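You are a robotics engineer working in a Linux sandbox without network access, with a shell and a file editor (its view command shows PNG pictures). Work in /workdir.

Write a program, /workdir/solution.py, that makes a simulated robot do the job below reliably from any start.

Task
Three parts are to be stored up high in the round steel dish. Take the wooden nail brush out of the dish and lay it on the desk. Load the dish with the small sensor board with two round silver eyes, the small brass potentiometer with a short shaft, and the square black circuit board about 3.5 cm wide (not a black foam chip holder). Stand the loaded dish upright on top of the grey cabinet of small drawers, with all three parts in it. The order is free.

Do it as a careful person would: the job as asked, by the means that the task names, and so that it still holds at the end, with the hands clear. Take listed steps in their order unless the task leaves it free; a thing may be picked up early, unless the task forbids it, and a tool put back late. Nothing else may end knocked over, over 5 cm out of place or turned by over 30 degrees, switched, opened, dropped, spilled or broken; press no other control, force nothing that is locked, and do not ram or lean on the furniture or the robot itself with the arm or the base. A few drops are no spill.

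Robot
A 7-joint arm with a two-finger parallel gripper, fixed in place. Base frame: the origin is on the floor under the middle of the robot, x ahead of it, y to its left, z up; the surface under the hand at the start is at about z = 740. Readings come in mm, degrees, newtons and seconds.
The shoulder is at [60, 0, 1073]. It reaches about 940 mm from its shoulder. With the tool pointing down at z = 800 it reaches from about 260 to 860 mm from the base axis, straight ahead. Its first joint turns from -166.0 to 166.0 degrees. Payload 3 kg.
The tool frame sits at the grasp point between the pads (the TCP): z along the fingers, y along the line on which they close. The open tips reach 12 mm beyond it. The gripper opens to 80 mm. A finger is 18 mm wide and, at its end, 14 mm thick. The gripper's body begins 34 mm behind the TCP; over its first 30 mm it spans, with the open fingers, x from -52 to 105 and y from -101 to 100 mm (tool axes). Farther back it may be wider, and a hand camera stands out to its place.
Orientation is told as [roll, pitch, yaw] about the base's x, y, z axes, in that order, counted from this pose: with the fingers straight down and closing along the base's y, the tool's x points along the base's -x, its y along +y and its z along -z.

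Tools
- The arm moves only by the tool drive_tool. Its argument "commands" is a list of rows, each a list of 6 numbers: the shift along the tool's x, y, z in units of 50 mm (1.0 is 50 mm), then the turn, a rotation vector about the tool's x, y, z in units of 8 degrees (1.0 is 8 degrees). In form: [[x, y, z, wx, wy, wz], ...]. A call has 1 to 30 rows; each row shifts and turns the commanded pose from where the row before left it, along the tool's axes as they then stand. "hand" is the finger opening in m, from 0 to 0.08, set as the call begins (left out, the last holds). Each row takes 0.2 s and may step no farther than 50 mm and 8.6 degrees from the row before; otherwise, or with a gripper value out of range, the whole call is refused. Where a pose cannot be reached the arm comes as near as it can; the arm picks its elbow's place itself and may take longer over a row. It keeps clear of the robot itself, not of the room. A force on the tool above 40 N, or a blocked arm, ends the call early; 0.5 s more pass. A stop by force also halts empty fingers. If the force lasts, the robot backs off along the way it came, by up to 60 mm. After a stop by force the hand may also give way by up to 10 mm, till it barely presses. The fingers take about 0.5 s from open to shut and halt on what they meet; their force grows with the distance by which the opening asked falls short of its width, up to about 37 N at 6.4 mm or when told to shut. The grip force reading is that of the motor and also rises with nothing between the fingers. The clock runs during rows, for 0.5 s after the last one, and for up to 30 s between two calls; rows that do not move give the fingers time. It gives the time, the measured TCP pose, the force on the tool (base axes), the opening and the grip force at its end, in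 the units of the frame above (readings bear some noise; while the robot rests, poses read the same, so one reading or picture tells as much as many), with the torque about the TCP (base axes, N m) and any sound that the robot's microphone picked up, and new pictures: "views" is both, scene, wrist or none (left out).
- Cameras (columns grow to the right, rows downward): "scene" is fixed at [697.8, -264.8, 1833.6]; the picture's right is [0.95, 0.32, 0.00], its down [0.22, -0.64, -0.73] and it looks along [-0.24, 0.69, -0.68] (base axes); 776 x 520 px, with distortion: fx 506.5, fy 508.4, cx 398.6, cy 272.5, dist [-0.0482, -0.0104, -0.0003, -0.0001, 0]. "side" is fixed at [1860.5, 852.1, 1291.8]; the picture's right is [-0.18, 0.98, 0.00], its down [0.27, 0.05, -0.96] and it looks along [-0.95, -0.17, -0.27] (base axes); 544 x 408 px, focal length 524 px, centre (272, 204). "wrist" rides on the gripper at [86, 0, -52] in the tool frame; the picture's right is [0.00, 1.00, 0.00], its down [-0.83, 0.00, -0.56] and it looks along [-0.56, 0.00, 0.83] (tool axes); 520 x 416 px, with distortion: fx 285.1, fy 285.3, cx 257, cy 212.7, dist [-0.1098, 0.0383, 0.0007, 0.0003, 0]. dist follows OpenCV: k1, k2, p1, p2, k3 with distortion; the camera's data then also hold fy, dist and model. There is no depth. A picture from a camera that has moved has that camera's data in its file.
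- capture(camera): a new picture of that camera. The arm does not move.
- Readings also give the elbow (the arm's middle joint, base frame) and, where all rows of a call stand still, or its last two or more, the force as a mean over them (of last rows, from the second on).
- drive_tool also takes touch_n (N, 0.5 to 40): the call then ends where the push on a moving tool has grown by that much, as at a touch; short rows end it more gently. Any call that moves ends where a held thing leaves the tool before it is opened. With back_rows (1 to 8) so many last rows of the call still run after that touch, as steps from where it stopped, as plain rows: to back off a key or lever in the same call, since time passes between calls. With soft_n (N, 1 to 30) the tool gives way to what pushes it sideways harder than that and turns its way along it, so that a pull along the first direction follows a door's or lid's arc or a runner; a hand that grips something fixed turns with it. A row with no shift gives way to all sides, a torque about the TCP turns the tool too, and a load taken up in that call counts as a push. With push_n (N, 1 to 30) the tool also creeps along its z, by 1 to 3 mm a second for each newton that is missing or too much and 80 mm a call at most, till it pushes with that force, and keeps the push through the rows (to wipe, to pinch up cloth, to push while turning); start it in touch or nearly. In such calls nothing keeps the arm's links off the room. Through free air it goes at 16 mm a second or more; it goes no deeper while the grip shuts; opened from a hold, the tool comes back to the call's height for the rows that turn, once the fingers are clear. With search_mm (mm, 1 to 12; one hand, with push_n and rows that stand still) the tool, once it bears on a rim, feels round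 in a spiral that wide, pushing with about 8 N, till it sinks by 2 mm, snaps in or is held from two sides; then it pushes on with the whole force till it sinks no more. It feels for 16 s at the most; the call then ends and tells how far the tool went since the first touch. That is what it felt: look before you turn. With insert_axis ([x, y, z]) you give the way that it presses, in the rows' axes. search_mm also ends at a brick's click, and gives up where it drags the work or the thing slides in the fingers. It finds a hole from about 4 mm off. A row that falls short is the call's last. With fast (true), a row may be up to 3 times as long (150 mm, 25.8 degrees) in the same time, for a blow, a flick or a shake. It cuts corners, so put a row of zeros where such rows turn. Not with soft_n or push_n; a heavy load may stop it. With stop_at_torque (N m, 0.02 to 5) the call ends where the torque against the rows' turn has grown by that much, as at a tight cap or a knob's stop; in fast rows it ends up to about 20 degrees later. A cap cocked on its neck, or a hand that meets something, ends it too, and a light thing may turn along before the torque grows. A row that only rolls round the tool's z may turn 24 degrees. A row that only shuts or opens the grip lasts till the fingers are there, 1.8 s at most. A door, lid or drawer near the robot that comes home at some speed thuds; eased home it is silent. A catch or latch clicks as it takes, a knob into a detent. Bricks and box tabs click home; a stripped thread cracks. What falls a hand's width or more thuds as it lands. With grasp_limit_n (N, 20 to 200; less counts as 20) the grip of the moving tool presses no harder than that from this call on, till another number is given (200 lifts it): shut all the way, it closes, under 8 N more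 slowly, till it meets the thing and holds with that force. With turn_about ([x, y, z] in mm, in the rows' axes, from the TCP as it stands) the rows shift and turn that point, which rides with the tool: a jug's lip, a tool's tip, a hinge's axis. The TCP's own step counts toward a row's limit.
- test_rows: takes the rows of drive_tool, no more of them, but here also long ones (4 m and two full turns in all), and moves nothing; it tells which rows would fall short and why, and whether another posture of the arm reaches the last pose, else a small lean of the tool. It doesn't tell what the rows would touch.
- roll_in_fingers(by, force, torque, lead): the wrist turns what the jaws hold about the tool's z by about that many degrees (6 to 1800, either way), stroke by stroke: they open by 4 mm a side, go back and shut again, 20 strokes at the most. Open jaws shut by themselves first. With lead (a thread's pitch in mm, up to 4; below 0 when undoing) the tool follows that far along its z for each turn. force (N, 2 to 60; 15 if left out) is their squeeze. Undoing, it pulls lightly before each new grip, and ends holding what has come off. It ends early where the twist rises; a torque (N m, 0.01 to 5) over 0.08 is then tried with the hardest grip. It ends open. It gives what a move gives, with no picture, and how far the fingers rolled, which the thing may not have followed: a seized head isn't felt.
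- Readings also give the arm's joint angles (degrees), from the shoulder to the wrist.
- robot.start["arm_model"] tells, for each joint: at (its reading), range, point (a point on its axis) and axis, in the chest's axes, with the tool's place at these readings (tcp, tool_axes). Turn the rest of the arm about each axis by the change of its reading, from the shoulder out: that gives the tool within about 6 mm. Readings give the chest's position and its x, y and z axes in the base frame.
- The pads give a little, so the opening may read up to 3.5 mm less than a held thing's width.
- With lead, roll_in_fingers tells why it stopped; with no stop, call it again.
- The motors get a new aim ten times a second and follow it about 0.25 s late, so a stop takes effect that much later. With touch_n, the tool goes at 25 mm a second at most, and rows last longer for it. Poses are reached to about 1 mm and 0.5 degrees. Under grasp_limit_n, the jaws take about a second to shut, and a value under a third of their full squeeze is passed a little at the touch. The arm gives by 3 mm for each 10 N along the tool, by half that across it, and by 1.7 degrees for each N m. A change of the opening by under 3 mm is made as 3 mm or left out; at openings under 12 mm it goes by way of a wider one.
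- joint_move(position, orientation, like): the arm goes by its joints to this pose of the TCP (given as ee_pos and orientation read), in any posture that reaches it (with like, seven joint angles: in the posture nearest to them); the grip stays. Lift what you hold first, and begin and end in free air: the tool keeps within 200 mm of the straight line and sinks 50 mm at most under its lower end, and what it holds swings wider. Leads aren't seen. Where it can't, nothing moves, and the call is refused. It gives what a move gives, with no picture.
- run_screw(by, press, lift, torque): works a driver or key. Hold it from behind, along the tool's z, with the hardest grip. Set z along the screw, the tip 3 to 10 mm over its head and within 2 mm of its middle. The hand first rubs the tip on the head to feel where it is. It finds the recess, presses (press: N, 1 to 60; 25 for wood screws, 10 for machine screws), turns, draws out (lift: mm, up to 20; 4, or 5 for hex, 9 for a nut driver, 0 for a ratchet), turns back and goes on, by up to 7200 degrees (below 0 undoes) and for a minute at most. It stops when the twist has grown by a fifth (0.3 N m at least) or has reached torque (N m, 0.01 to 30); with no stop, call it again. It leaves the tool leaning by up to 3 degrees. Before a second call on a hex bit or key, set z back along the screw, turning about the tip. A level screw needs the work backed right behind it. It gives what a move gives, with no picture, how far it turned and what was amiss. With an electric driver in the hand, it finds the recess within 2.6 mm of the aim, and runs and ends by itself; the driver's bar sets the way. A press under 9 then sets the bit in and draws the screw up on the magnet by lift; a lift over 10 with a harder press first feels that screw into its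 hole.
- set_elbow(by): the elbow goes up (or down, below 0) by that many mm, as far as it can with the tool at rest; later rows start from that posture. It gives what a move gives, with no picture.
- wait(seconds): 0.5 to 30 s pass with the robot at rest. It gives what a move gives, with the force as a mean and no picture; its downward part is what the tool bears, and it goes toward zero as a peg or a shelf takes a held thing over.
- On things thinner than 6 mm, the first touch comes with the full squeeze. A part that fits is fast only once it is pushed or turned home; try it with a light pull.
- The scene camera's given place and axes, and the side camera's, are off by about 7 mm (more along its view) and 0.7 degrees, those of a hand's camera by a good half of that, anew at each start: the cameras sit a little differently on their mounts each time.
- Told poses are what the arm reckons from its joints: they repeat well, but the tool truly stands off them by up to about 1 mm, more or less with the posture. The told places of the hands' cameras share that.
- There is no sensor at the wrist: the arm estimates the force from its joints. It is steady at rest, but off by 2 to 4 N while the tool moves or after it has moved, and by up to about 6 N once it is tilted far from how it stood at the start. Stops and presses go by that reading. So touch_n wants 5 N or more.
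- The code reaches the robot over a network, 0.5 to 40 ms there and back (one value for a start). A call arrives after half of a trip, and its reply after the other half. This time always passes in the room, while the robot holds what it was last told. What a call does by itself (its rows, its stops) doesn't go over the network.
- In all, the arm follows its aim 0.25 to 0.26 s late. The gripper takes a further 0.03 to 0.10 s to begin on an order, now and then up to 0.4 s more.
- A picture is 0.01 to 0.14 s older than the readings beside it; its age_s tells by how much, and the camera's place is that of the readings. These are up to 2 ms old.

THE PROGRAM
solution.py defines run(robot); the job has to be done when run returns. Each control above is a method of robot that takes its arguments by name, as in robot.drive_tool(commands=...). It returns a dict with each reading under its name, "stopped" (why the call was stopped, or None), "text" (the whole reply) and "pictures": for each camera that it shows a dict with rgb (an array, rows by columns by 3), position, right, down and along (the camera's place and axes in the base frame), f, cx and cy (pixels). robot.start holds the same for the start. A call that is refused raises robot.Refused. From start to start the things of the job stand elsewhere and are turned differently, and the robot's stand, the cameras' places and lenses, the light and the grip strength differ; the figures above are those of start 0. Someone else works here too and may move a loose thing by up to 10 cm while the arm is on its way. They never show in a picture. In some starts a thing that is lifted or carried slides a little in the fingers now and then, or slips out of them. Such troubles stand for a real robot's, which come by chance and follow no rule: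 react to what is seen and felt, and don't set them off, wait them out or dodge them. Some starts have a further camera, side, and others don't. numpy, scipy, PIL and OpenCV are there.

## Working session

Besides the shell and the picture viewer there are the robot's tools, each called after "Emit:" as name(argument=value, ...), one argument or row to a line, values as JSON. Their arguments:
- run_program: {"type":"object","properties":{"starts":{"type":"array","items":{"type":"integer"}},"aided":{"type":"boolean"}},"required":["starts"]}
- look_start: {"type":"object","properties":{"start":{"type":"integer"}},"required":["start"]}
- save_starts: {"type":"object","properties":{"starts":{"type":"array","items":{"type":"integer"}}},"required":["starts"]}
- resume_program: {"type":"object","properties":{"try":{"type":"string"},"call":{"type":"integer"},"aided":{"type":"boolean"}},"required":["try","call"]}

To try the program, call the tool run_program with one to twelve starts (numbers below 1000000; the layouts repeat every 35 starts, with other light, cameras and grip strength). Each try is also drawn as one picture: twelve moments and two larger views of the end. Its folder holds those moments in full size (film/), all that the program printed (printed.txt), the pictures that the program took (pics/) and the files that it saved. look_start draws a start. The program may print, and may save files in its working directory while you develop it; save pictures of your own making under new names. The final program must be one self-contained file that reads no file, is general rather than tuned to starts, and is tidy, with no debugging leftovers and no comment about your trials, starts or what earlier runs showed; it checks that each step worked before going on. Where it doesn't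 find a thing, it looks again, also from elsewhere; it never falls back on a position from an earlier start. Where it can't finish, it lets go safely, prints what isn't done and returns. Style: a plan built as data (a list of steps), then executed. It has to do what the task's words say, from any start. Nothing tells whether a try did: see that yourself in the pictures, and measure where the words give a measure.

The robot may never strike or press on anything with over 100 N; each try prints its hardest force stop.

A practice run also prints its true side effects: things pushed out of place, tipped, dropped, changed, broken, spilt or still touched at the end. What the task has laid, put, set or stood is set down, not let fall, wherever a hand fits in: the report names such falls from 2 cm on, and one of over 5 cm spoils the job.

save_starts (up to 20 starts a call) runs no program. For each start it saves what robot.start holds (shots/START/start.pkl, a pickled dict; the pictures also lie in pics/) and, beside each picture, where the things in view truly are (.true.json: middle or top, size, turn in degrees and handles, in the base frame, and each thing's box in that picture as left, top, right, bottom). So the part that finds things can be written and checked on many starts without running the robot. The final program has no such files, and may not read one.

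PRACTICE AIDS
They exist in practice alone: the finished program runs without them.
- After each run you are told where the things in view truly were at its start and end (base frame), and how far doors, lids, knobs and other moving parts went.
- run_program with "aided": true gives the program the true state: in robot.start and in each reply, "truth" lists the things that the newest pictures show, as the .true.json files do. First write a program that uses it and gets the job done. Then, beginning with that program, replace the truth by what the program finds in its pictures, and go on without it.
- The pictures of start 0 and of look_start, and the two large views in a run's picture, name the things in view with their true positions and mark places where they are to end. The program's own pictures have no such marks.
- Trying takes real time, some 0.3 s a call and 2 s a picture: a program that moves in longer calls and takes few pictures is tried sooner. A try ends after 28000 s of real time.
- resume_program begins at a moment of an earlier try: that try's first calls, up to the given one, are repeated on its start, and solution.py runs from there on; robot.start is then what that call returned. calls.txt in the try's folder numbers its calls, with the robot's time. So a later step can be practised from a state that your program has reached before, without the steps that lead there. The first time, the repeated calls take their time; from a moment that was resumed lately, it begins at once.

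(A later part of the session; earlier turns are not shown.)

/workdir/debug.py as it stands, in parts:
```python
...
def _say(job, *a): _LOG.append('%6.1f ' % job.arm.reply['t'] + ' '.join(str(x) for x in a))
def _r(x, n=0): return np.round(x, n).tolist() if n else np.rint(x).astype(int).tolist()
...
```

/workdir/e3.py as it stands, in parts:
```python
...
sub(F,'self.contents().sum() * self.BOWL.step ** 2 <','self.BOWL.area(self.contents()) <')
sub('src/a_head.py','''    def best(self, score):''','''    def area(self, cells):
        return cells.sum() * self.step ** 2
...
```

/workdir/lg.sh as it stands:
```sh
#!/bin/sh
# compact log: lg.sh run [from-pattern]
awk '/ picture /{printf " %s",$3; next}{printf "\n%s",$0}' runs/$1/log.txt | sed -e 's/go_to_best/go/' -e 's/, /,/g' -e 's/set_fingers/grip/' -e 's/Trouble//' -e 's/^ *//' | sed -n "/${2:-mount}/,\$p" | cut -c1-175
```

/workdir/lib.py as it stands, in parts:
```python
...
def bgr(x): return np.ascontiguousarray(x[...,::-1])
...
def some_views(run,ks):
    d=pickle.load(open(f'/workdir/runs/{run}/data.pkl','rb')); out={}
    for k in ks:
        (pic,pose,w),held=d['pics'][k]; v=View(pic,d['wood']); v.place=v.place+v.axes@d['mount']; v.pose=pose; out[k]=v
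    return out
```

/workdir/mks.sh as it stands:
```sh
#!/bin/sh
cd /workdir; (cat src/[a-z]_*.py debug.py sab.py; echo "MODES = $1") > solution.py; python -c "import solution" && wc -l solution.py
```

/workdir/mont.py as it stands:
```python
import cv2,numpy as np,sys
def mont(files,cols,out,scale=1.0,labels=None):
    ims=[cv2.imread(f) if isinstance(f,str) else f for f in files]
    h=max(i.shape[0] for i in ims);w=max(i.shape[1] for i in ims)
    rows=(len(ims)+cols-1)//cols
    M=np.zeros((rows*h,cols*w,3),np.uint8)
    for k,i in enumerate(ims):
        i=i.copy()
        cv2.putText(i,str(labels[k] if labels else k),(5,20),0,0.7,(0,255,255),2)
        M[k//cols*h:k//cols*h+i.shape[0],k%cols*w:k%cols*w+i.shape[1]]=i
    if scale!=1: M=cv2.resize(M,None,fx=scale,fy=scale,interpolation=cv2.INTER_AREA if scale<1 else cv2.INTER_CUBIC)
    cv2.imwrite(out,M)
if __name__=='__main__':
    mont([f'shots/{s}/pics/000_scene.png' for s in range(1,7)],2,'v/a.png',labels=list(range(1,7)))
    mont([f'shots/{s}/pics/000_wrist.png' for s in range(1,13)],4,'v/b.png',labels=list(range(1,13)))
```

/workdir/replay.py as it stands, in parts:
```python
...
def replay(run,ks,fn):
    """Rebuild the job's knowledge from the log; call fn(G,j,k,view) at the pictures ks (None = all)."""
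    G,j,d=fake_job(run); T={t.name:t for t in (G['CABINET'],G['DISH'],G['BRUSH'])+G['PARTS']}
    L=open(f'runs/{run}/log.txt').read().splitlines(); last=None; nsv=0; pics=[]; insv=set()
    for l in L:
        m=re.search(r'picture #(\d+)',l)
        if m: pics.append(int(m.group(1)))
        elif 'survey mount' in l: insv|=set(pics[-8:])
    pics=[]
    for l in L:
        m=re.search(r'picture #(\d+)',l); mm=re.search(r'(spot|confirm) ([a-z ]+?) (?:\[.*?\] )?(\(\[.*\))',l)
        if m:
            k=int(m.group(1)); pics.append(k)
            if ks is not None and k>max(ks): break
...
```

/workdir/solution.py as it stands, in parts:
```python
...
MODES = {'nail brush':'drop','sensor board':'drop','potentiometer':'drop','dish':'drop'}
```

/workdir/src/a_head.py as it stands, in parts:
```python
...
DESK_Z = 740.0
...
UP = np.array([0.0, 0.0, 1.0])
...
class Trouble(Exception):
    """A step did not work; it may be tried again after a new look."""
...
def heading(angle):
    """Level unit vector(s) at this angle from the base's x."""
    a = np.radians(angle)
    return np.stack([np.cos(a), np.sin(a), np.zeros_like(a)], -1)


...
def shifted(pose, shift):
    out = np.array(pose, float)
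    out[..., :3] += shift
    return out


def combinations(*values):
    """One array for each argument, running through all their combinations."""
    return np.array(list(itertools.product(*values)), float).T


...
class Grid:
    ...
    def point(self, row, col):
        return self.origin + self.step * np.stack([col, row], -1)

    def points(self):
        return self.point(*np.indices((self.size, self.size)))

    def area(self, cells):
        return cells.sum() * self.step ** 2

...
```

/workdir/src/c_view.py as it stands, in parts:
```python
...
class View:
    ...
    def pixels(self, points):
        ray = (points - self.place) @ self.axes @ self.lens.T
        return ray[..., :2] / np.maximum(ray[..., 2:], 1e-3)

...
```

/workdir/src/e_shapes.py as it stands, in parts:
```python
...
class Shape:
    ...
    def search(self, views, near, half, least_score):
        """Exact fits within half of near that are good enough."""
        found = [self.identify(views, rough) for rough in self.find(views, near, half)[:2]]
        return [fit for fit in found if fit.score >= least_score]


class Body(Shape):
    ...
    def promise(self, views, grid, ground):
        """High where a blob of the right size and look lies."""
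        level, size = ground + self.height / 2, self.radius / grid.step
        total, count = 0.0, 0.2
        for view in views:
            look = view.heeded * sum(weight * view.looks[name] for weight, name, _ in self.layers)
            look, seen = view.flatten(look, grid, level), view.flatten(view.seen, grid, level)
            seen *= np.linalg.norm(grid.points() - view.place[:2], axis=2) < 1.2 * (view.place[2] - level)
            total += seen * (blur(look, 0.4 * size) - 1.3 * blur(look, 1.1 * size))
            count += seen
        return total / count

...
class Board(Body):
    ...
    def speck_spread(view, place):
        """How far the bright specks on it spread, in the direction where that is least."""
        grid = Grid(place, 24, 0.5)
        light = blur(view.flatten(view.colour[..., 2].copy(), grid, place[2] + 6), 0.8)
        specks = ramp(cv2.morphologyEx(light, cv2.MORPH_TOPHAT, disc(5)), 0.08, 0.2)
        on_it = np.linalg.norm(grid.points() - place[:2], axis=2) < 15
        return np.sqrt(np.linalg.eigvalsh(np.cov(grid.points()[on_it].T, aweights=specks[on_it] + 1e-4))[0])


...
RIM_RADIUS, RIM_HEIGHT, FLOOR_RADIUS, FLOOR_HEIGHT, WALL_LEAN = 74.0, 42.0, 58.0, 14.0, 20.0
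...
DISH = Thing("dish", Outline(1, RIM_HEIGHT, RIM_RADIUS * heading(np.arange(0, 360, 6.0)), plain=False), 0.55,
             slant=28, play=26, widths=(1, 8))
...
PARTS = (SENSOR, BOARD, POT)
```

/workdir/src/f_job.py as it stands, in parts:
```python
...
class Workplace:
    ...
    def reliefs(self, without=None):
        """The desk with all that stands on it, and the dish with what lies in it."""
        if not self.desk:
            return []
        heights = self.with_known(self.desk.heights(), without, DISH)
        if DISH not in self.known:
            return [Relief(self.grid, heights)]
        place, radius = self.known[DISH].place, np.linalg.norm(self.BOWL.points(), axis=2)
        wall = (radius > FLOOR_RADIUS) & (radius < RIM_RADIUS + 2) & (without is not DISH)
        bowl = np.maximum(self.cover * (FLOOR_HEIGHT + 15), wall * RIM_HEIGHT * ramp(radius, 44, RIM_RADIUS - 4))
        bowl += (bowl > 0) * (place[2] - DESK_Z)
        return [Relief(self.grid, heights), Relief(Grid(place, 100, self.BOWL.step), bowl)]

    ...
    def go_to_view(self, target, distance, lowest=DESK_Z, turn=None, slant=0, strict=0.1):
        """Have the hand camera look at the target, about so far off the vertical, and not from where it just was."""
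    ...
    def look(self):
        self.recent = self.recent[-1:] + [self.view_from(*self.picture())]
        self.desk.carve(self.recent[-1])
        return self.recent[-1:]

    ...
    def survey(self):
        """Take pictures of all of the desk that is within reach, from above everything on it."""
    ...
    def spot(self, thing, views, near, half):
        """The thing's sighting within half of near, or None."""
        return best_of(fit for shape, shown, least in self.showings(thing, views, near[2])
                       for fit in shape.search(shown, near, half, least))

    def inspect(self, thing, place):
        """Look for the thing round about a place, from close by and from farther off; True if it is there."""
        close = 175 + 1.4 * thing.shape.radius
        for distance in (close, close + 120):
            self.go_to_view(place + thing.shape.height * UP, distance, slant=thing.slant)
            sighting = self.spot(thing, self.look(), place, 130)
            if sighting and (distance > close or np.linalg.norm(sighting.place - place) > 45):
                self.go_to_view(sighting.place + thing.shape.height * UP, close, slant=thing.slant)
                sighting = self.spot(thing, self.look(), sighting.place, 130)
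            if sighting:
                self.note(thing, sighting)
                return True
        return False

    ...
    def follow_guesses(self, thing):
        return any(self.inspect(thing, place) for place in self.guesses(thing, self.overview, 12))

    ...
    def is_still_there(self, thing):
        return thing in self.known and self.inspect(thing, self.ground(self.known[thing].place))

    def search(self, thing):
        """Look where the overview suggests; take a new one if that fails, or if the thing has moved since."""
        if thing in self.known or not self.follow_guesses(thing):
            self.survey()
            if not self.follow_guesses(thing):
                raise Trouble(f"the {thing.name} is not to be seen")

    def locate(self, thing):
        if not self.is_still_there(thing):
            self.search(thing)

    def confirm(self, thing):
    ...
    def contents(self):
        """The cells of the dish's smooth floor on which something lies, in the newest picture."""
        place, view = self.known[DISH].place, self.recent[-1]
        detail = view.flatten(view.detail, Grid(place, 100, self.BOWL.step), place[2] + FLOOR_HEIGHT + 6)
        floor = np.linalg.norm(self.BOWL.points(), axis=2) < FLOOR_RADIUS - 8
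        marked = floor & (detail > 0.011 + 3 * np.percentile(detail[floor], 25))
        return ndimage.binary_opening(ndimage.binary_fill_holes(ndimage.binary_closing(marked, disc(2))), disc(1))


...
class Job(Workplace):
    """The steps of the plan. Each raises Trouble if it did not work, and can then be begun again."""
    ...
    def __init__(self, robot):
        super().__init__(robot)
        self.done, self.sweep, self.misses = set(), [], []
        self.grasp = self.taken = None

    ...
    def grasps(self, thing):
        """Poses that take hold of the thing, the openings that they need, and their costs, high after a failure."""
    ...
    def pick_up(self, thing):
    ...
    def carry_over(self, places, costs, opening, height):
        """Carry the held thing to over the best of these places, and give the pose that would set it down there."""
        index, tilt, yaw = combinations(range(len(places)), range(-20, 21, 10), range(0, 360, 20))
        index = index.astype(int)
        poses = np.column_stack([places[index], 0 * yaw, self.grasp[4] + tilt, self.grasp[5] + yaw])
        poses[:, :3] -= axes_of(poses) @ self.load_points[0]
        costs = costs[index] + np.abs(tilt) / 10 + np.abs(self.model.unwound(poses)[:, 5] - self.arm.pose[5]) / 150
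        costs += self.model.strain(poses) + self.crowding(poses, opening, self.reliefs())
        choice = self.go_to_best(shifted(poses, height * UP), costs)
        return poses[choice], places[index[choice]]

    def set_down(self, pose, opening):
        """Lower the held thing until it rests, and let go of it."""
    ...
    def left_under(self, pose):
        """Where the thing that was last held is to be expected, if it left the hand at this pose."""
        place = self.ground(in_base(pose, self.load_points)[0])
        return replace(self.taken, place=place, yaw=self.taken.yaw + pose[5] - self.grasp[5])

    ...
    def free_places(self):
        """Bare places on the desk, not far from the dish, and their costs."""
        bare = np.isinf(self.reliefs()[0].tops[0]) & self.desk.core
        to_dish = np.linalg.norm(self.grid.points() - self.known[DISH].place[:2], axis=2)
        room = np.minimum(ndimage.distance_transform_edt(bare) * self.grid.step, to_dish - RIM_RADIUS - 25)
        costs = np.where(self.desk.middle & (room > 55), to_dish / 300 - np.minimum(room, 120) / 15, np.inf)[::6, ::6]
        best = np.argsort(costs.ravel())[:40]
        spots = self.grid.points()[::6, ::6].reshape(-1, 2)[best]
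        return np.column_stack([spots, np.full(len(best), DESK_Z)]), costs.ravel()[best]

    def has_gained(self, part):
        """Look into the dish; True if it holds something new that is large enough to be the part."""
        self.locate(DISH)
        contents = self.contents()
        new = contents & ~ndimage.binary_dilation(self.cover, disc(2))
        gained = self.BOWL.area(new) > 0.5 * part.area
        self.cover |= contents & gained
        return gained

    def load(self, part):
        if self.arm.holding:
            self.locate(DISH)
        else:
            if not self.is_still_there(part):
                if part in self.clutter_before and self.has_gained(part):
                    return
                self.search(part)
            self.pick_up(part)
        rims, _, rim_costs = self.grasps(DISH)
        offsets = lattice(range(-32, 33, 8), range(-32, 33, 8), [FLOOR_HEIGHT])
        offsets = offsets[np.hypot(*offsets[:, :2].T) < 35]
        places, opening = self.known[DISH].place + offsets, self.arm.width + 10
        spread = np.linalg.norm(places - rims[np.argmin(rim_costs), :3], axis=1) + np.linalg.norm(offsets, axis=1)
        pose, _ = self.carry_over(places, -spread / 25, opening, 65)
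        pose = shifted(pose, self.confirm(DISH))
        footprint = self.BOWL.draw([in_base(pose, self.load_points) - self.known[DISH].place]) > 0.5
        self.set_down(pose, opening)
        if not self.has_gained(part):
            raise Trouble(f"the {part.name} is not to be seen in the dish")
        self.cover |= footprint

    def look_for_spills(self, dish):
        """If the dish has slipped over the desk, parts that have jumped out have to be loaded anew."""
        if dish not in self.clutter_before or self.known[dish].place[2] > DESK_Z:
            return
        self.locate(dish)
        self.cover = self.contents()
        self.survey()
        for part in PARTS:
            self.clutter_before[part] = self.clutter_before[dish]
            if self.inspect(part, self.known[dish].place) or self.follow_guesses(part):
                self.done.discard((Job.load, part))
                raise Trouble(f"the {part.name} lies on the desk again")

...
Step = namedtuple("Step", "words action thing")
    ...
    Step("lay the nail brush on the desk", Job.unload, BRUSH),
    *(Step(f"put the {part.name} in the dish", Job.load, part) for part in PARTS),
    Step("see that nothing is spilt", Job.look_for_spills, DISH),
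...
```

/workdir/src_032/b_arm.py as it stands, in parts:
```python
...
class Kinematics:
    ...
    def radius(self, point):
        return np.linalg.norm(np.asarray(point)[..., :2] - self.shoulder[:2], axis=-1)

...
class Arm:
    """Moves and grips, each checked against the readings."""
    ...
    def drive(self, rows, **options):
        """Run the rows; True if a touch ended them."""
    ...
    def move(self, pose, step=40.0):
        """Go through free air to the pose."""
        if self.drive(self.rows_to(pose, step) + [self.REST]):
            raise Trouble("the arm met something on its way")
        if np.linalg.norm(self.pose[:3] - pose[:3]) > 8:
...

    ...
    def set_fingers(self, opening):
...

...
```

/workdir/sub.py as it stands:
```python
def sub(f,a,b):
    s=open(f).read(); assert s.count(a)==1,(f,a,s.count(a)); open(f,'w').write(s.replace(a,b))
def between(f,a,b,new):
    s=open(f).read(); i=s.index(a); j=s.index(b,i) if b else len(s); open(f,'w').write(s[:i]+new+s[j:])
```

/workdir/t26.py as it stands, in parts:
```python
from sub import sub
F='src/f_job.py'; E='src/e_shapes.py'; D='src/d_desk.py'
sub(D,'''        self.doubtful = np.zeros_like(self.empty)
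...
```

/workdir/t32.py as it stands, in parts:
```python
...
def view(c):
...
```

```bash
cd /workdir && cat > p1.py <<'EOF'
from sub import sub
f='src/f_job.py'
sub(f,'''            sighting = self.spot(thing, self.look(), place, 130)
            if sighting and (distance > close or np.linalg.norm(sighting.place - place) > 45):
                self.go_to_view(sighting.place + thing.shape.height * UP, close, slant=thing.slant)
                sighting = self.spot(thing, self.look(), sighting.place, 130)
''','''            sighting = self.spot(thing, self.look(), place, 130)
            fallen = sighting and sighting.shape is not thing.shape
            if fallen or sighting and (distance > close or np.linalg.norm(sighting.place - place) > 45):
                self.go_to_view(sighting.place + thing.shape.height * UP, close, slant=thing.slant)
                sighting = self.spot(thing, self.look(), sighting.place, 10 if fallen else 130)
''')
sub(f,'''        index, tilt, yaw = combinations(range(len(places)), range(-20, 21, 10), range(0, 360, 20))
        index = index.astype(int)
        poses = np.column_stack([places[index], 0 * yaw, self.grasp[4] + tilt, self.grasp[5] + yaw])
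''','''        tilts = [0] if self.carried is DISH else range(-20, 21, 10)
        index, tilt, yaw = combinations(range(len(places)), tilts, range(0, 360, 20))
        index = index.astype(int)
        poses = np.column_stack([places[index], self.grasp[3:] + np.column_stack([0 * yaw, tilt, yaw])])
''')
sub(f,'''        """Bare places on the desk, not far from the dish, and their costs."""
        bare = np.isinf(self.reliefs()[0].tops[0]) & self.desk.core
        to_dish = np.linalg.norm(self.grid.points() - self.known[DISH].place[:2], axis=2)
        room = np.minimum(ndimage.distance_transform_edt(bare) * self.grid.step, to_dish - RIM_RADIUS - 25)
        costs = np.where(self.desk.middle & (room > 55), to_dish / 300 - np.minimum(room, 120) / 15, np.inf)[::6, ::6]
        best = np.argsort(costs.ravel())[:40]
        spots = self.grid.points()[::6, ::6].reshape(-1, 2)[best]
        return np.column_stack([spots, np.full(len(best), DESK_Z)]), costs.ravel()[best]
''','''        """Bare places on the desk for the carried thing, not far from where it was taken, and their costs."""
        bare = np.isinf(self.reliefs()[0].tops[0]) & self.desk.core
        if DISH in self.known:
            bare &= self.grid.distances(self.known[DISH].place) > RIM_RADIUS + 25
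        room = ndimage.distance_transform_edt(bare) * self.grid.step
        costs = self.grid.distances(self.taken.place) / 300 - np.minimum(room, 120) / 15
        costs = np.where(self.desk.middle & (room > self.carried.shape.radius + 7), costs, np.inf)[::6, ::6].ravel()
        best = np.argsort(costs)[:40]
        spots = self.grid.points()[::6, ::6].reshape(-1, 2)[best]
        return np.column_stack([spots, np.full(len(best), DESK_Z)]), costs[best]

    def is_under_rim(self, part):
        """True if the part is known to lie close by the dish and is hard to take."""
        near = part in self.known and np.linalg.norm(self.known[part].place - self.known[DISH].place) < RIM_RADIUS + 60
        return near and self.grasps(part)[2].min() > 6

    def make_room(self, dish):
        """Stand the dish elsewhere if its rim is in the fingers' way."""
        if not self.arm.holding and any(self.is_under_rim(part) for part in PARTS):
            self.locate(dish)
            self.pick_up(dish)
        if self.arm.holding:
            pose, _ = self.carry_over(*self.free_places(), dish.play, 45)
            self.set_down(pose, dish.play)
            self.known[dish] = self.left_under(pose)
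        if dish in self.clutter_before:
            self.locate(dish)
            self.cover = self.contents()
''')
sub(f,'''                self.search(part)
            self.pick_up(part)
''','''                self.search(part)
            if self.is_under_rim(part):
                self.done.discard((Job.make_room, DISH))
                raise Trouble(f"the {part.name} lies under the dish's rim")
            self.pick_up(part)
''')
sub(f,'''"""If the dish has slipped over the desk, parts that have jumped out have to be loaded anew."""''','''"""If the dish has been in the hand over the desk, parts that have jumped out have to be loaded anew."""''')
sub(f,'''    *(Step(f"put the''','''    Step("see that no part lies under the dish's rim", Job.make_room, DISH),
    *(Step(f"put the''')
sub('src/a_head.py','''    def area(self, cells):''','''    def distances(self, point):
        return np.linalg.norm(self.points() - point[:2], axis=2)

    def area(self, cells):''')
sub(f,'''place, radius = self.known[DISH].place, np.linalg.norm(self.BOWL.points(), axis=2)''','''place, radius = self.known[DISH].place, self.BOWL.distances(self.BOWL.middle)''')
sub(f,'''floor = np.linalg.norm(self.BOWL.points(), axis=2) < FLOOR_RADIUS - 8''','''floor = self.BOWL.distances(self.BOWL.middle) < FLOOR_RADIUS - 8''')
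sub('src/e_shapes.py','''seen *= np.linalg.norm(grid.points() - view.place[:2], axis=2) < 1.2''','''seen *= grid.distances(view.place) < 1.2''')
sub('src/e_shapes.py','''on_it = np.linalg.norm(grid.points() - place[:2], axis=2) < 15''','''on_it = grid.distances(place) < 15''')
EOF
python p1.py
cat >> sab.py <<'EOF'

_pick3 = Job.pick_up
def _pick4(job, thing):
    first = thing not in _seen
    _pick3(job, thing)
    if first and MODES.get(thing.name) == 'rim':
        d = job.known[DISH].place
        places = d + (RIM_RADIUS + thing.shape.radius * 0.75 + 4) * heading(np.arange(0, 360, 30.0))
        pose, _ = job.carry_over(places, np.zeros(len(places)), 40, 70)
        job.arm.move(shifted(pose, 38 * UP))
        v = d - pose[:3]; v[2] = 0
        job.arm.drive([Arm.REST] * 3, hand=(job.arm.width + 8) / 1000) if False else None
        job.arm.set_fingers(job.arm.width + 8); job.arm.move(shifted(job.arm.pose, 30 * UP)); job.arm.set_fingers(0)
        _say(job, 'SABOTAGE rim', thing.name, _r(job.arm.pose))
        raise Trouble('dropped on purpose')
Job.pick_up = _pick4
EOF
./mks.sh "{'black board':'rim','potentiometer':'rim'}"
```

```text
1379 solution.py
```

Emit:
run_program(
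  starts=[120,113,110],
)

```text
start 120: the program ran to its end; ended at 963 s after 742 calls; force stops 0; side effects: brass potentiometer was let fall 3 cm into its place; picture: runs/035_start120/film.png
truly, at the start (base frame, mm): nail brush middle [200.0, 390.0, 771.0], turned 0.0 degrees; electronics desk top [480.0, 500.0, 740.0], turned 0.0 degrees; distance sensor middle [612.0, 360.0, 747.0], turned -128.0 degrees; parts dish top [200.0, 390.0, 754.0], turned 0.0 degrees; brass potentiometer middle [485.0, 452.0, 748.0], turned 0.0 degrees; stepper driver board middle [675.0, 317.0, 744.0], turned 84.0 degrees; steel parts dish middle [200.0, 390.0, 761.0], turned 0.0 degrees; small parts cabinet top top [-10.0, 885.0, 1040.0], turned 0.0 degrees
truly, at the end (base frame, mm): nail brush middle [409.0, 376.0, 757.0], turned 0.0 degrees; electronics desk top [480.0, 500.0, 740.0], turned 0.0 degrees; distance sensor middle [208.0, 380.0, 761.0], turned -135.0 degrees; parts dish top [200.0, 390.0, 754.0], turned 0.0 degrees; brass potentiometer middle [269.0, 428.0, 748.0], turned 131.0 degrees; stepper driver board middle [173.0, 400.0, 758.0], turned -17.0 degrees; steel parts dish middle [200.0, 390.0, 761.0], turned 0.0 degrees; small parts cabinet top top [-10.0, 885.0, 1040.0], turned 0.0 degrees; clogged carbon filter middle [560.0, 773.0, 829.0], turned 0.0 degrees; fan rotor middle [560.0, 797.0, 827.0], turned to 0.0 degrees (shut 0.0, open 360.0); purple rechargeable cell middle [650.0, 591.0, 748.0], turned 0.0 degrees; blinker kit board middle [585.0, 620.0, 746.0], turned 0.0 degrees; blue rechargeable cell middle [650.0, 576.0, 748.0], turned 0.0 degrees; unmarked spare chip middle [695.0, 675.0, 750.0], turned 0.0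 degrees; orange rechargeable cell middle [650.0, 561.0, 748.0], turned 0.0 degrees; chip carrier foam middle [695.0, 675.0, 744.0], turned 0.0 degrees
truly, parts that move: top second small parts cabinet drawer slides from 0 (shut) to 125 (open) mm: 0 at the start, 0 to 0 on the way, 0 at the end; top left small parts cabinet drawer slides from 0 (shut) to 125 (open) mm: 0 at the start, 0 to 0 on the way, 0 at the end; top third small parts cabinet drawer slides from 0 (shut) to 125 (open) mm: 0 at the start, 0 to 0 on the way, 0 at the end; second second small parts cabinet drawer slides from 0 (shut) to 125 (open) mm: 0 at the start, 0 to 0 on the way, 0 at the end; second left small parts cabinet drawer slides from 0 (shut) to 125 (open) mm: 0 at the start, 0 to 0 on the way, 0 at the end; second third small parts cabinet drawer slides from 0 (shut) to 125 (open) mm: 0 at the start, 0 to 0 on the way, 0 at the end; top right small parts cabinet drawer slides from 0 (shut) to 125 (open) mm: 0 at the start, 0 to 0 on the way, 0 at the end; second right small parts cabinet drawer slides from 0 (shut) to 125 (open) mm: 0 at the start, 0 to 0 on the way, 0 at the end
Trying to put the sensor board in the dish: the sensor board is no longer where it was.
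Trying to put the sensor board in the dish: it slipped out of the fingers.
Trying to put the black board in the dish: dropped on purpose.
Trying to put the potentiometer in the dish: dropped on purpose.
Trying to put the potentiometer in the dish: the potentiometer is not to be seen.
Trying to put the potentiometer in the dish: the potentiometer is not to be seen.
Trying to put the potentiometer in the dish: the potentiometer is not to be seen.
Trying to put the potentiometer in the dish: the potentiometer is not to be seen.
Trying to put the potentiometer in the dish: the potentiometer is not to be seen.
Trying to put the potentiometer in the dish: the potentiometer is not to be seen.
Trying to put the potentiometer in the dish: the potentiometer is not to be seen.
Not done: put the potentiometer in the dish; see that nothing is spilt; stand the dish on the cabinet; check the dish on the cabinet.

start 113: the program ran to its end; ended at 926 s after 700 calls; force stops 0; side effects: pot brass on the floor; picture: runs/035_start113/film.png
truly, at the start (base frame, mm): nail brush middle [340.0, -200.0, 771.0], turned -90.0 degrees; electronics desk top [450.0, -480.0, 740.0], turned -90.0 degrees; distance sensor middle [430.0, -499.0, 747.0], turned 36.0 degrees; parts dish top [340.0, -200.0, 754.0], turned -90.0 degrees; brass potentiometer middle [483.0, -549.0, 748.0], turned 94.0 degrees; stepper driver board middle [238.0, -639.0, 744.0], turned -113.0 degrees; steel parts dish middle [340.0, -200.0, 761.0], turned -90.0 degrees; small parts cabinet top top [835.0, 10.0, 1040.0], turned -90.0 degrees; trimmer middle [782.0, -67.0, 975.0], turned -93.0 degrees; top right small parts cabinet drawer middle [830.0, -136.0, 988.0], slid to 0.0 (shut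 0.0, open 125.0)
truly, at the end (base frame, mm): nail brush middle [314.0, -417.0, 757.0], turned -89.0 degrees; electronics desk top [450.0, -480.0, 740.0], turned -90.0 degrees; distance sensor middle [335.0, -173.0, 761.0], turned 93.0 degrees; parts dish top [340.0, -200.0, 754.0], turned -90.0 degrees; brass potentiometer middle [211.0, -319.0, 8.0], turned -52.0 degrees; stepper driver board middle [337.0, -227.0, 758.0], turned -87.0 degrees; steel parts dish middle [340.0, -200.0, 761.0], turned -90.0 degrees; small parts cabinet top top [835.0, 10.0, 1040.0], turned -90.0 degrees; green rechargeable cell middle [496.0, -650.0, 748.0], turned -90.0 degrees; orange rechargeable cell middle [511.0, -650.0, 748.0], turned -90.0 degrees; blue rechargeable cell middle [526.0, -650.0, 748.0], turned -90.0 degrees; purple rechargeable cell middle [541.0, -650.0, 748.0], turned -90.0 degrees; black probe middle [520.0, -765.0, 745.0], turned -90.0 degrees; red probe middle [478.0, -765.0, 745.0], turned -90.0 degrees; cell tray middle [520.0, -650.0, 744.0], turned -90.0 degrees; unmarked spare chip middle [625.0, -695.0, 750.0], turned -90.0 degrees
truly, parts that move: top right small parts cabinet drawer slides from 0 (shut) to 125 (open) mm: 0 at the start, 0 to 0 on the way, 0 at the end; top second small parts cabinet drawer slides from 0 (shut) to 125 (open) mm: 0 at the start, 0 to 0 on the way, 0 at the end; top left small parts cabinet drawer slides from 0 (shut) to 125 (open) mm: 0 at the start, 0 to 0 on the way, 0 at the end; top third small parts cabinet drawer slides from 0 (shut) to 125 (open) mm: 0 at the start, 0 to 0 on the way, 0 at the end; second right small parts cabinet drawer slides from 0 (shut) to 125 (open) mm: 0 at the start, 0 to 0 on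 the way, 0 at the end; second third small parts cabinet drawer slides from 0 (shut) to 125 (open) mm: 0 at the start, 0 to 0 on the way, 0 at the end; fan rotor turns from 0 (shut) to 360 (open) degrees: 0 at the start, 0 to 0 on the way, 0 at the end; heat dial turns from 0 (shut) to 270 (open) degrees: 0 at the start, 0 to 0 on the way, 0 at the end
Trying to put the black board in the dish: dropped on purpose.
Trying to put the potentiometer in the dish: dropped on purpose.
Trying to put the potentiometer in the dish: the potentiometer is not to be seen.
Trying to put the potentiometer in the dish: the potentiometer is not to be seen.
Trying to put the potentiometer in the dish: the potentiometer is not to be seen.
Trying to put the potentiometer in the dish: the potentiometer is not to be seen.
Trying to put the potentiometer in the dish: the potentiometer is not to be seen.
Trying to put the potentiometer in the dish: the potentiometer is not to be seen.
Trying to put the potentiometer in the dish: the potentiometer is not to be seen.
Not done: put the potentiometer in the dish; see that nothing is spilt; stand the dish on the cabinet; check the dish on the cabinet.

start 110: the program ran to its end; ended at 637 s after 443 calls; force stops 0; side effects: none; picture: runs/035_start110/film.png
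truly, at the start (base frame, mm): nail brush middle [250.0, 390.0, 771.0], turned 0.0 degrees; electronics desk top [530.0, 500.0, 740.0], turned 0.0 degrees; distance sensor middle [683.0, 419.0, 747.0], turned 122.0 degrees; parts dish top [250.0, 390.0, 754.0], turned 0.0 degrees; brass potentiometer middle [361.0, 388.0, 748.0], turned 123.0 degrees; stepper driver board middle [598.0, 481.0, 744.0], turned -173.0 degrees; steel parts dish middle [250.0, 390.0, 761.0], turned 0.0 degrees; small parts cabinet top top [40.0, 885.0, 1040.0], turned 0.0 degrees
truly, at the end (base frame, mm): nail brush middle [488.0, 378.0, 757.0], turned 0.0 degrees; electronics desk top [530.0, 500.0, 740.0], turned 0.0 degrees; distance sensor middle [31.0, 898.0, 1061.0], turned -168.0 degrees; parts dish top [37.0, 873.0, 1054.0], turned -88.0 degrees; brass potentiometer middle [72.0, 869.0, 1065.0], turned 91.0 degrees; stepper driver board middle [30.0, 858.0, 1058.0], turned 66.0 degrees; steel parts dish middle [37.0, 873.0, 1061.0], turned -88.0 degrees; small parts cabinet top top [40.0, 885.0, 1040.0], turned 0.0 degrees; driver chip middle [33.0, 851.0, 1061.0], turned 66.0 degrees; black jumper cap middle [37.0, 868.0, 1061.0], turned 66.0 degrees; brass spacer middle [20.0, 830.0, 978.0], turned -6.0 degrees; trimmer middle [61.0, 832.0, 975.0], turned -10.0 degrees; brass spacer middle [-8.0, 830.0, 978.0], turned 0.0 degrees; trimmer middle [88.0, 832.0, 975.0], turned 8.0 degrees; top third small parts cabinet drawer middle [89.0, 880.0, 988.0], slid to 0.0 (shut 0.0, open 125.0); top second small parts cabinet drawer middle [-8.0, 880.0, 988.0], slid to 0.0 (shut 0.0, open 125.0)
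truly, parts that move: top left small parts cabinet drawer slides from 0 (shut) to 125 (open) mm: 0 at the start, 0 to 0 on the way, 0 at the end; top second small parts cabinet drawer slides from 0 (shut) to 125 (open) mm: 0 at the start, 0 to 0 on the way, 0 at the end; top right small parts cabinet drawer slides from 0 (shut) to 125 (open) mm: 0 at the start, 0 to 0 on the way, 0 at the end; top third small parts cabinet drawer slides from 0 (shut) to 125 (open) mm: 0 at the start, 0 to 0 on the way, 0 at the end; second right small parts cabinet drawer slides from 0 (shut) to 125 (open) mm: 0 at the start, 0 to 0 on the way, 0 at the end; second third small parts cabinet drawer slides from 0 (shut) to 125 (open) mm: 0 at the start, 0 to 0 on the way, 0 at the end; voltage dial turns from 0 (shut) to 270 (open) degrees: 0 at the start, 0 to 0 on the way, 0 at the end; supply power key slides from 0 (shut) to 2 (open) mm: -0 at the start, -0 to -0 on the way, -0 at the end
Trying to put the sensor board in the dish: the fingers missed the sensor board.
Trying to put the black board in the dish: dropped on purpose.
Trying to put the potentiometer in the dish: dropped on purpose.
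Trying to put the potentiometer in the dish: the potentiometer lies under the dish's rim.
Done: the brush lies on the desk and the loaded dish stands on the cabinet.
```

```bash
cd /workdir && ./lg.sh 035_start120 "SABOTAGE rim pot" | sed -n 1,40p | cut -c1-150; echo; ./lg.sh 035_start110 "SABOTAGE rim pot" | sed -n 1,60p | cut -c1-130
```

```text
322.0 SABOTAGE rim potentiometer [277,435,822,0,-20,213]
327.7 go [210,443,867,0,24,172] cost 0.6 q [76,9,0,142,-45,35,-58] #37
327.7 spot potentiometer None
330.6 go [205,442,988,0,24,172] cost 0.2 q [75,-7,3,141,-32,49,-72] #38
330.6 spot potentiometer None
335.4 go [236,388,985,0,-6,179] cost 0.1 q [80,-13,-16,146,2,49,-116] #39
335.4 spot dish ([203,392,740],0,0.78)
335.4 contents 3308 new 0
340.7 go [-106,645,1132,0,12,86] cost 1.1 q [100,31,5,64,1,97,18] #40
344.9 go [-96,416,1127,0,24,157] cost 0.4 q [117,-9,0,119,-15,89,-37] #41
348.8 go [92,667,1134,0,18,104] cost 0.8 q [98,40,-16,50,4,108,-20] #42
352.7 go [233,690,1126,0,24,160] cost 0.2 q [93,35,-16,63,-14,87,-80] #43
358.0 go [341,433,1127,0,24,41] cost 0.3 q [86,9,-34,98,9,98,10] #44
364.0 go [458,642,1127,0,24,180] cost 2.4 q [74,32,-16,70,-13,68,-115] #45
364.0 route_to via [[439,612,1133],[572,437,1133]]
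374.0 go [572,438,1132,0,18,58] cost 1.0 q [56,45,-29,44,13,112,-24] #46
374.0 route_to via [[572,438,1132],[664,391,1132]]
382.6 go [699,414,1127,0,24,154] cost 1.4 q [52,34,-22,68,-9,67,-116] #47
382.6 survey mount [5.5,4.9,-4.6]
382.6 guesses potentiometer [[740,532],[742,572],[738,690],[816,572]]
390.1 go [687,529,874,0,18,182] cost 0.8 q [48,58,-9,62,-5,47,-135] #48
390.1 spot potentiometer None
393.7 go [672,530,987,0,24,182] cost 0.2 q [53,45,-14,71,-8,47,-133] #49
393.7 spot potentiometer None
397.9 go [709,558,862,0,30,202] cost 1.0 q [45,62,-6,62,-11,28,-150] #50
397.9 spot potentiometer None
401.7 go [718,563,981,0,30,202] cost 1.3 q [45,54,-6,58,-9,40,-154] #51
401.7 spot potentiometer None
405.6 go [680,631,908,0,30,226] cost 2.4 q [42,66,6,49,-8,36,-177] #52
405.6 spot potentiometer None
409.5 go [673,625,979,0,30,226] cost 1.8 q [41,56,8,56,-9,38,-176] #53
409.5 spot potentiometer None
413.9 go [756,526,860,0,30,217] cost 1.0 q [34,66,5,55,-6,29,-177] #54
413.9 spot potentiometer None
417.5 go [742,516,979,0,30,217] cost 1.0 q [33,50,6,66,-8,34,-176] #55
417.5 spot potentiometer None
425.6 go [210,442,867,0,24,172] cost 0.7 q [94,9,-19,143,-41,32,-60] #56
425.6 spot potentiometer None
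428.4 go [205,443,988,0,24,172] cost 0.2 q [99,-7,-20,141,-35,51,-69] #57
428.4 spot potentiometer None

321.9 SABOTAGE rim potentiometer [347,391,822,0,10,14]
324.6 go [401,409,916,0,24,19] cost 1.5 q [43,21,4,113,11,69,22] #31
324.6 spot potentiometer ([324,384,740],36,0.6)
329.8 go [201,381,967,0,6,10] cost 0.1 q [57,-14,12,150,10,47,51] #32
329.8 spot dish ([245,390,740],0,0.83)
337.7 go [290,468,828,20,0,150] cost 0.0 q [54,28,10,117,-4,56,-84]
339.0 grip 26 -> 26.0 #33
339.0 confirm dish [5.0,-4.0,0.0] ([250,386,740],-18,0.69)
347.2 feel False at [285.2,447.4,775.6] aim [285.0,446.9,774.5] F [0.3,0.1,-0.6] w 26.0
348.6 grip 0 -> 2.9
352.8 go [232,462,821,20,0,150] cost -7.5 q [55,25,13,123,-4,52,-79]
358.7 feel True at [232.0,462.1,775.3] aim [231.4,461.4,763.4] F [-0.1,1.5,-2.0] w 2.9
360.9 grip 26 -> 25.7
365.6 go [228,376,985,0,-6,143] cost 0.1 q [51,-17,13,151,14,45,-89] #34
365.6 spot dish ([193,404,740],1,0.83)
365.6 contents 3108 new 0
369.7 go [272,421,868,0,24,146] cost 0.2 q [48,12,21,137,-41,45,-44] #35
369.7 spot potentiometer ([328,384,740],38,0.74)
375.7 go [328,383,812,0,0,37] cost 0.5 q [46,17,8,143,-6,20,22]
377.0 grip 37 -> 36.7 #36
377.0 confirm potentiometer [-3.4,0.0,0.0] ([325,384,740],36,0.77)
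385.1 feel False at [324.9,383.9,753.9] aim [324.7,383.6,754.0] F [-0.6,0.3,-0.1] w 36.7
386.5 grip 0 -> 21.1
388.0 route_to via [[324,384,833],[201,439,833]]
397.5 go [202,438,833,0,10,76] cost 1.3 q [52,16,19,138,-10,37,4] #37
397.5 confirm dish [-2.0,-1.0,0.0] ([191,403,740],-17,0.47)
405.5 feel True at [199.2,437.4,766.8] aim [199.5,437.7,755.6] F [-1.1,-0.9,2.1] w 21.1
407.8 grip 31 -> 31.0
412.4 go [176,355,967,0,6,72] cost 0.0 q [51,-19,22,153,9,51,-7] #38
412.4 spot dish ([190,404,740],-1,0.82)
412.4 contents 3504 new 540
416.5 go [149,374,967,0,6,36] cost 0.4 q [48,-19,28,152,16,50,28] #39
416.5 spot dish ([188,405,740],0,0.83)
416.5 contents 4016 new 32
420.8 go [-37,467,1127,0,24,86] cost 0.3 q [60,1,39,107,5,96,13] #40
425.4 go [-116,673,1127,0,24,171] cost 0.6 q [94,42,32,53,-40,104,-54] #41
429.5 go [188,627,1120,0,24,97] cost 1.3 q [68,37,21,57,-17,111,-12] #42
433.4 go [124,409,1127,0,24,161] cost 0.2 q [66,-23,22,133,-15,75,-70] #43
439.2 go [377,630,1132,0,6,44] cost 1.7 q [56,36,11,58,-4,92,22] #44
439.2 route_to via [[330,536,1132],[443,462,1132]]
448.2 go [552,592,1128,0,24,153] cost 2.1 q [51,45,11,46,-32,88,-94] #45
452.2 go [475,442,1126,0,24,62] cost 0.5 q [46,26,4,71,-7,106,-13] #46
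456.2 go [693,412,1128,0,24,136] cost 0.8 q [35,40,7,55,-29,84,-92] #47
456.2 survey mount [-2.7,4.7,4.7]
464.6 go [135,443,881,0,24,144] cost 0.3 q [59,10,28,137,-33,52,-34] #48
464.6 spot sensor board None
466.9 go [132,444,1000,0,24,144] cost 0.2 q [58,-5,30,133,-19,66,-47] #49
466.9 spot sensor board None
466.9 guesses sensor board [[272,550],[228,550],[746,676],[12,620]]
471.9 go [223,591,881,0,24,141] cost 0.2 q [62,33,20,102,-35,65,-40] #50
471.9 spot sensor board None
475.1 go [218,594,1001,0,24,141] cost 0.2 q [61,24,23,97,-30,77,-46] #51
475.1 spot sensor board None
478.9 go [164,595,874,0,30,145] cost 0.9 q [83,33,5,101,-30,66,-41] #52
478.9 spot sensor board None
481.7 go [169,591,1084,0,24,145] cost 1.3 q [78,16,9,95,-23,83,-52] #53
481.7 spot sensor board None
481.7 route_to via [[169,591,1084],[557,520,1084]]
489.0 go [670,638,925,0,30,207] cost 2.7 q [47,65,2,47,-18,41,-149] #54
489.0 spot sensor board None
```

```bash
cd /workdir && cat > t36.py <<'EOF'
from lib import *
vs=some_views('035_start120',[37,38,39,44])
ims=[]
for k,v in vs.items():
    im=bgr(v.rgb).copy(); p=v.pixels(np.array([[269,428,748.]]))[0]; cv2.circle(im,tuple(p.astype(int)),22,(0,0,255),1); ims.append(im)
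mont(ims,2,'v/a.png',1.0)
EOF
python t36.py
```

```text
(no output)
```

View /workdir/v/a.png

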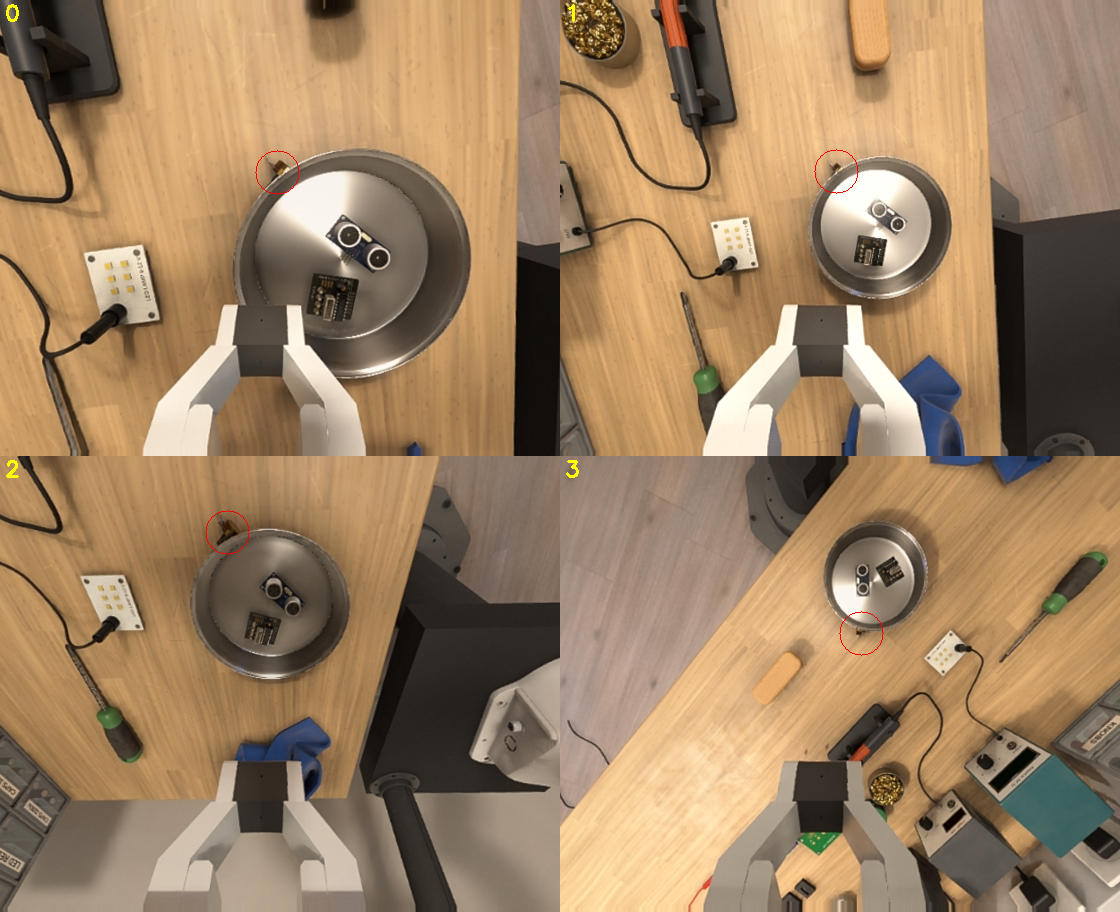

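```bash
cd /workdir && cat > t37.py <<'EOF'
from replay import *
import os
for run in sorted(os.listdir('runs')):
    if not run.startswith(('032','033')): continue
    L=open(f'runs/{run}/log.txt').read().splitlines()
    k=None
    for l in L:
        m=re.search(r'picture #(\d+)',l)
        if m: last=int(m.group(1))
        if 'confirm potentiometer' in l: k=last; break
    def fn(G,j,k,v):
        bare=np.isinf(j.reliefs()[0].tops[0])&j.desk.core
        out=[]
        for r in (99,74,0):
            room=ndimage.distance_transform_edt(bare&(j.grid.distances(j.known[G['DISH']].place)>r))*4
            ok=j.model.radius(j.grid.points())<760
            out.append((int((room*j.desk.middle*ok).max()),int((room*ok).max())))
        print(run,out,flush=True)
    replay(run,[k],fn)
EOF
python t37.py
```

```text
Traceback (most recent call last):
  File "/workdir/t37.py", line 5, in <module>
    L=open(f'runs/{run}/log.txt').read().splitlines()
      ~~~~^^^^^^^^^^^^^^^^^^^^^^^
FileNotFoundError: [Errno 2] No such file or directory: 'runs/032_start129/log.txt'
```

```bash
cd /workdir && sed -i "s/if not run.startswith(('032','033')): continue/if not run.startswith(('031','030','033')) or not os.path.exists(f'runs\/{run}\/data.pkl'): continue/" t37.py && python t37.py
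```

```text
030_start119 [(140, 140), (140, 140), (140, 140)]
030_start128 [(95, 95), (102, 102), (140, 140)]
031_start119 [(140, 140), (140, 140), (140, 140)]
031_start128 [(96, 96), (104, 104), (136, 136)]
033_start130 [(104, 104), (104, 104), (139, 139)]
033_start131 [(119, 119), (119, 119), (135, 135)]
033_start132 [(138, 138), (138, 138), (138, 138)]
033_start134 [(136, 136), (136, 136), (136, 136)]
033_start136 [(140, 140), (140, 140), (140, 140)]
```

```bash
cd /workdir && cat > p2.py <<'EOF'
from sub import sub
f='src/f_job.py'
s=open(f).read()
a=s.index('    def is_under_rim(self'); b=s.index('    def has_gained(self')
s=s[:a]+'''    def make_room(self, dish):
        """Stand the dish elsewhere, after its rim has been found to hide a part or to be in the fingers' way."""
        if not self.arm.holding:
            self.locate(dish)
            self.pick_up(dish)
        pose, _ = self.carry_over(*self.free_places(), dish.play, 45)
        self.set_down(pose, dish.play)
        self.known[dish] = self.left_under(pose)
        self.locate(dish)
        self.cover = self.contents()

'''+s[b:]
open(f,'w').write(s)
sub(f,'''        bare = np.isinf(self.reliefs()[0].tops[0]) & self.desk.core
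        if DISH in self.known:
            bare &= self.grid.distances(self.known[DISH].place) > RIM_RADIUS + 25
        room = ndimage.distance_transform_edt(bare) * self.grid.step
        costs = self.grid.distances(self.taken.place) / 300 - np.minimum(room, 120) / 15
''','''        bare = np.isinf(self.reliefs()[0].tops[0]) & self.desk.core
        to_dish = self.grid.distances(self.known.get(DISH, self.taken).place)
        room = np.minimum(ndimage.distance_transform_edt(bare) * self.grid.step, to_dish - RIM_RADIUS - 25)
        costs = to_dish / 300 - np.minimum(room, 120) / 15
''')
sub(f,'''"""Bare places on the desk for the carried thing, not far from where it was taken, and their costs."""''','''"""Bare places on the desk for the carried thing, not far from the dish's place, and their costs."""''')
sub(f,'''            if not self.is_still_there(part):
                if part in self.clutter_before and self.has_gained(part):
                    return
                self.search(part)
            if self.is_under_rim(part):
                self.done.discard((Job.make_room, DISH))
                raise Trouble(f"the {part.name} lies under the dish's rim")
            self.pick_up(part)
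''','''            seen = self.is_still_there(part)
            if not seen and part in self.clutter_before and self.has_gained(part):
                return
            self.fetch(part, seen or self.search(part))
''')
sub(f,'''    def load(self, part):
''','''    def fetch(self, part, seen):
        """Take the part up, unless it is unseen or the dish has to be moved off it first."""
        gap = np.linalg.norm(self.known[part].place - self.known[DISH].place) if part in self.known else np.inf
        if gap < RIM_RADIUS + 60 and (not seen or self.grasps(part)[2].min() > 6):
            self.done.discard((Job.make_room, DISH))
            raise Trouble("the dish's rim is in the way")
        if not seen:
            raise Trouble(f"the {part.name} is not to be seen")
        self.pick_up(part)

    def load(self, part):
''')
sub(f,'''        """Look where the overview suggests; take a new one if that fails, or if the thing has moved since."""
        if thing in self.known or not self.follow_guesses(thing):
            self.survey()
            if not self.follow_guesses(thing):
                raise Trouble(f"the {thing.name} is not to be seen")

    def locate(self, thing):
        if not self.is_still_there(thing):
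            self.search(thing)
''','''        """Look where the overview suggests; take a new one if that fails, or if the thing has moved since."""
        if thing not in self.known and self.follow_guesses(thing):
            return True
        self.survey()
        return self.follow_guesses(thing)

    def locate(self, thing):
        if not self.is_still_there(thing) and not self.search(thing):
            raise Trouble(f"the {thing.name} is not to be seen")
''')
sub(f,'''        self.done, self.sweep, self.misses = set(), [], []
''','''        self.done, self.sweep, self.misses = {(Job.make_room, DISH)}, [], []
''')
sub(f,'''Step("see that no part lies under the dish's rim", Job.make_room, DISH)''','''Step("move the dish off a part, if need be", Job.make_room, DISH)''')
EOF
python p2.py && ./mks.sh "{'potentiometer':'rim','sensor board':'rim'}" && ./lg.sh 035_start110 "464.6 go" | tail -42 | cut -c1-110 | grep -v "^[0-9.]* go"
```

```text
1377 solution.py
538.7 spot black board None
542.4 spot black board None
545.1 spot black board None
548.2 spot potentiometer None
550.8 spot potentiometer None
550.8 guesses potentiometer [[786,526],[790,572],[866,526],[746,664]]
559.3 spot potentiometer None
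562.8 spot potentiometer None
565.7 spot potentiometer None
569.7 spot potentiometer None
574.3 spot potentiometer None
578.0 spot potentiometer None
582.2 spot potentiometer None
585.9 spot potentiometer None
591.0 spot dish ([194,408,740],0,0.84)
599.0 grip 26 -> 26.2 #79
599.0 confirm dish [-1.0,-6.0,0.0] ([193,402,740],-18,0.66)
607.2 feel False at [259.1,425.4,774.8] aim [259.0,426.1,774.5] F [-1.3,2.3,-1.3] w 26.2
608.6 grip 0 -> 3.7
610.2 route_to via [[258,426,1114],[60,808,1114]]
627.6 feel True at [60.7,807.4,1073.7] aim [60.5,808.0,1062.5] F [-0.9,0.1,-1.3] w 3.5
629.9 grip 26 -> 25.5
636.7 spot dish ([35,867,1040],0,0.74)
636.7 contents 3364 new 596
cpu 155
```

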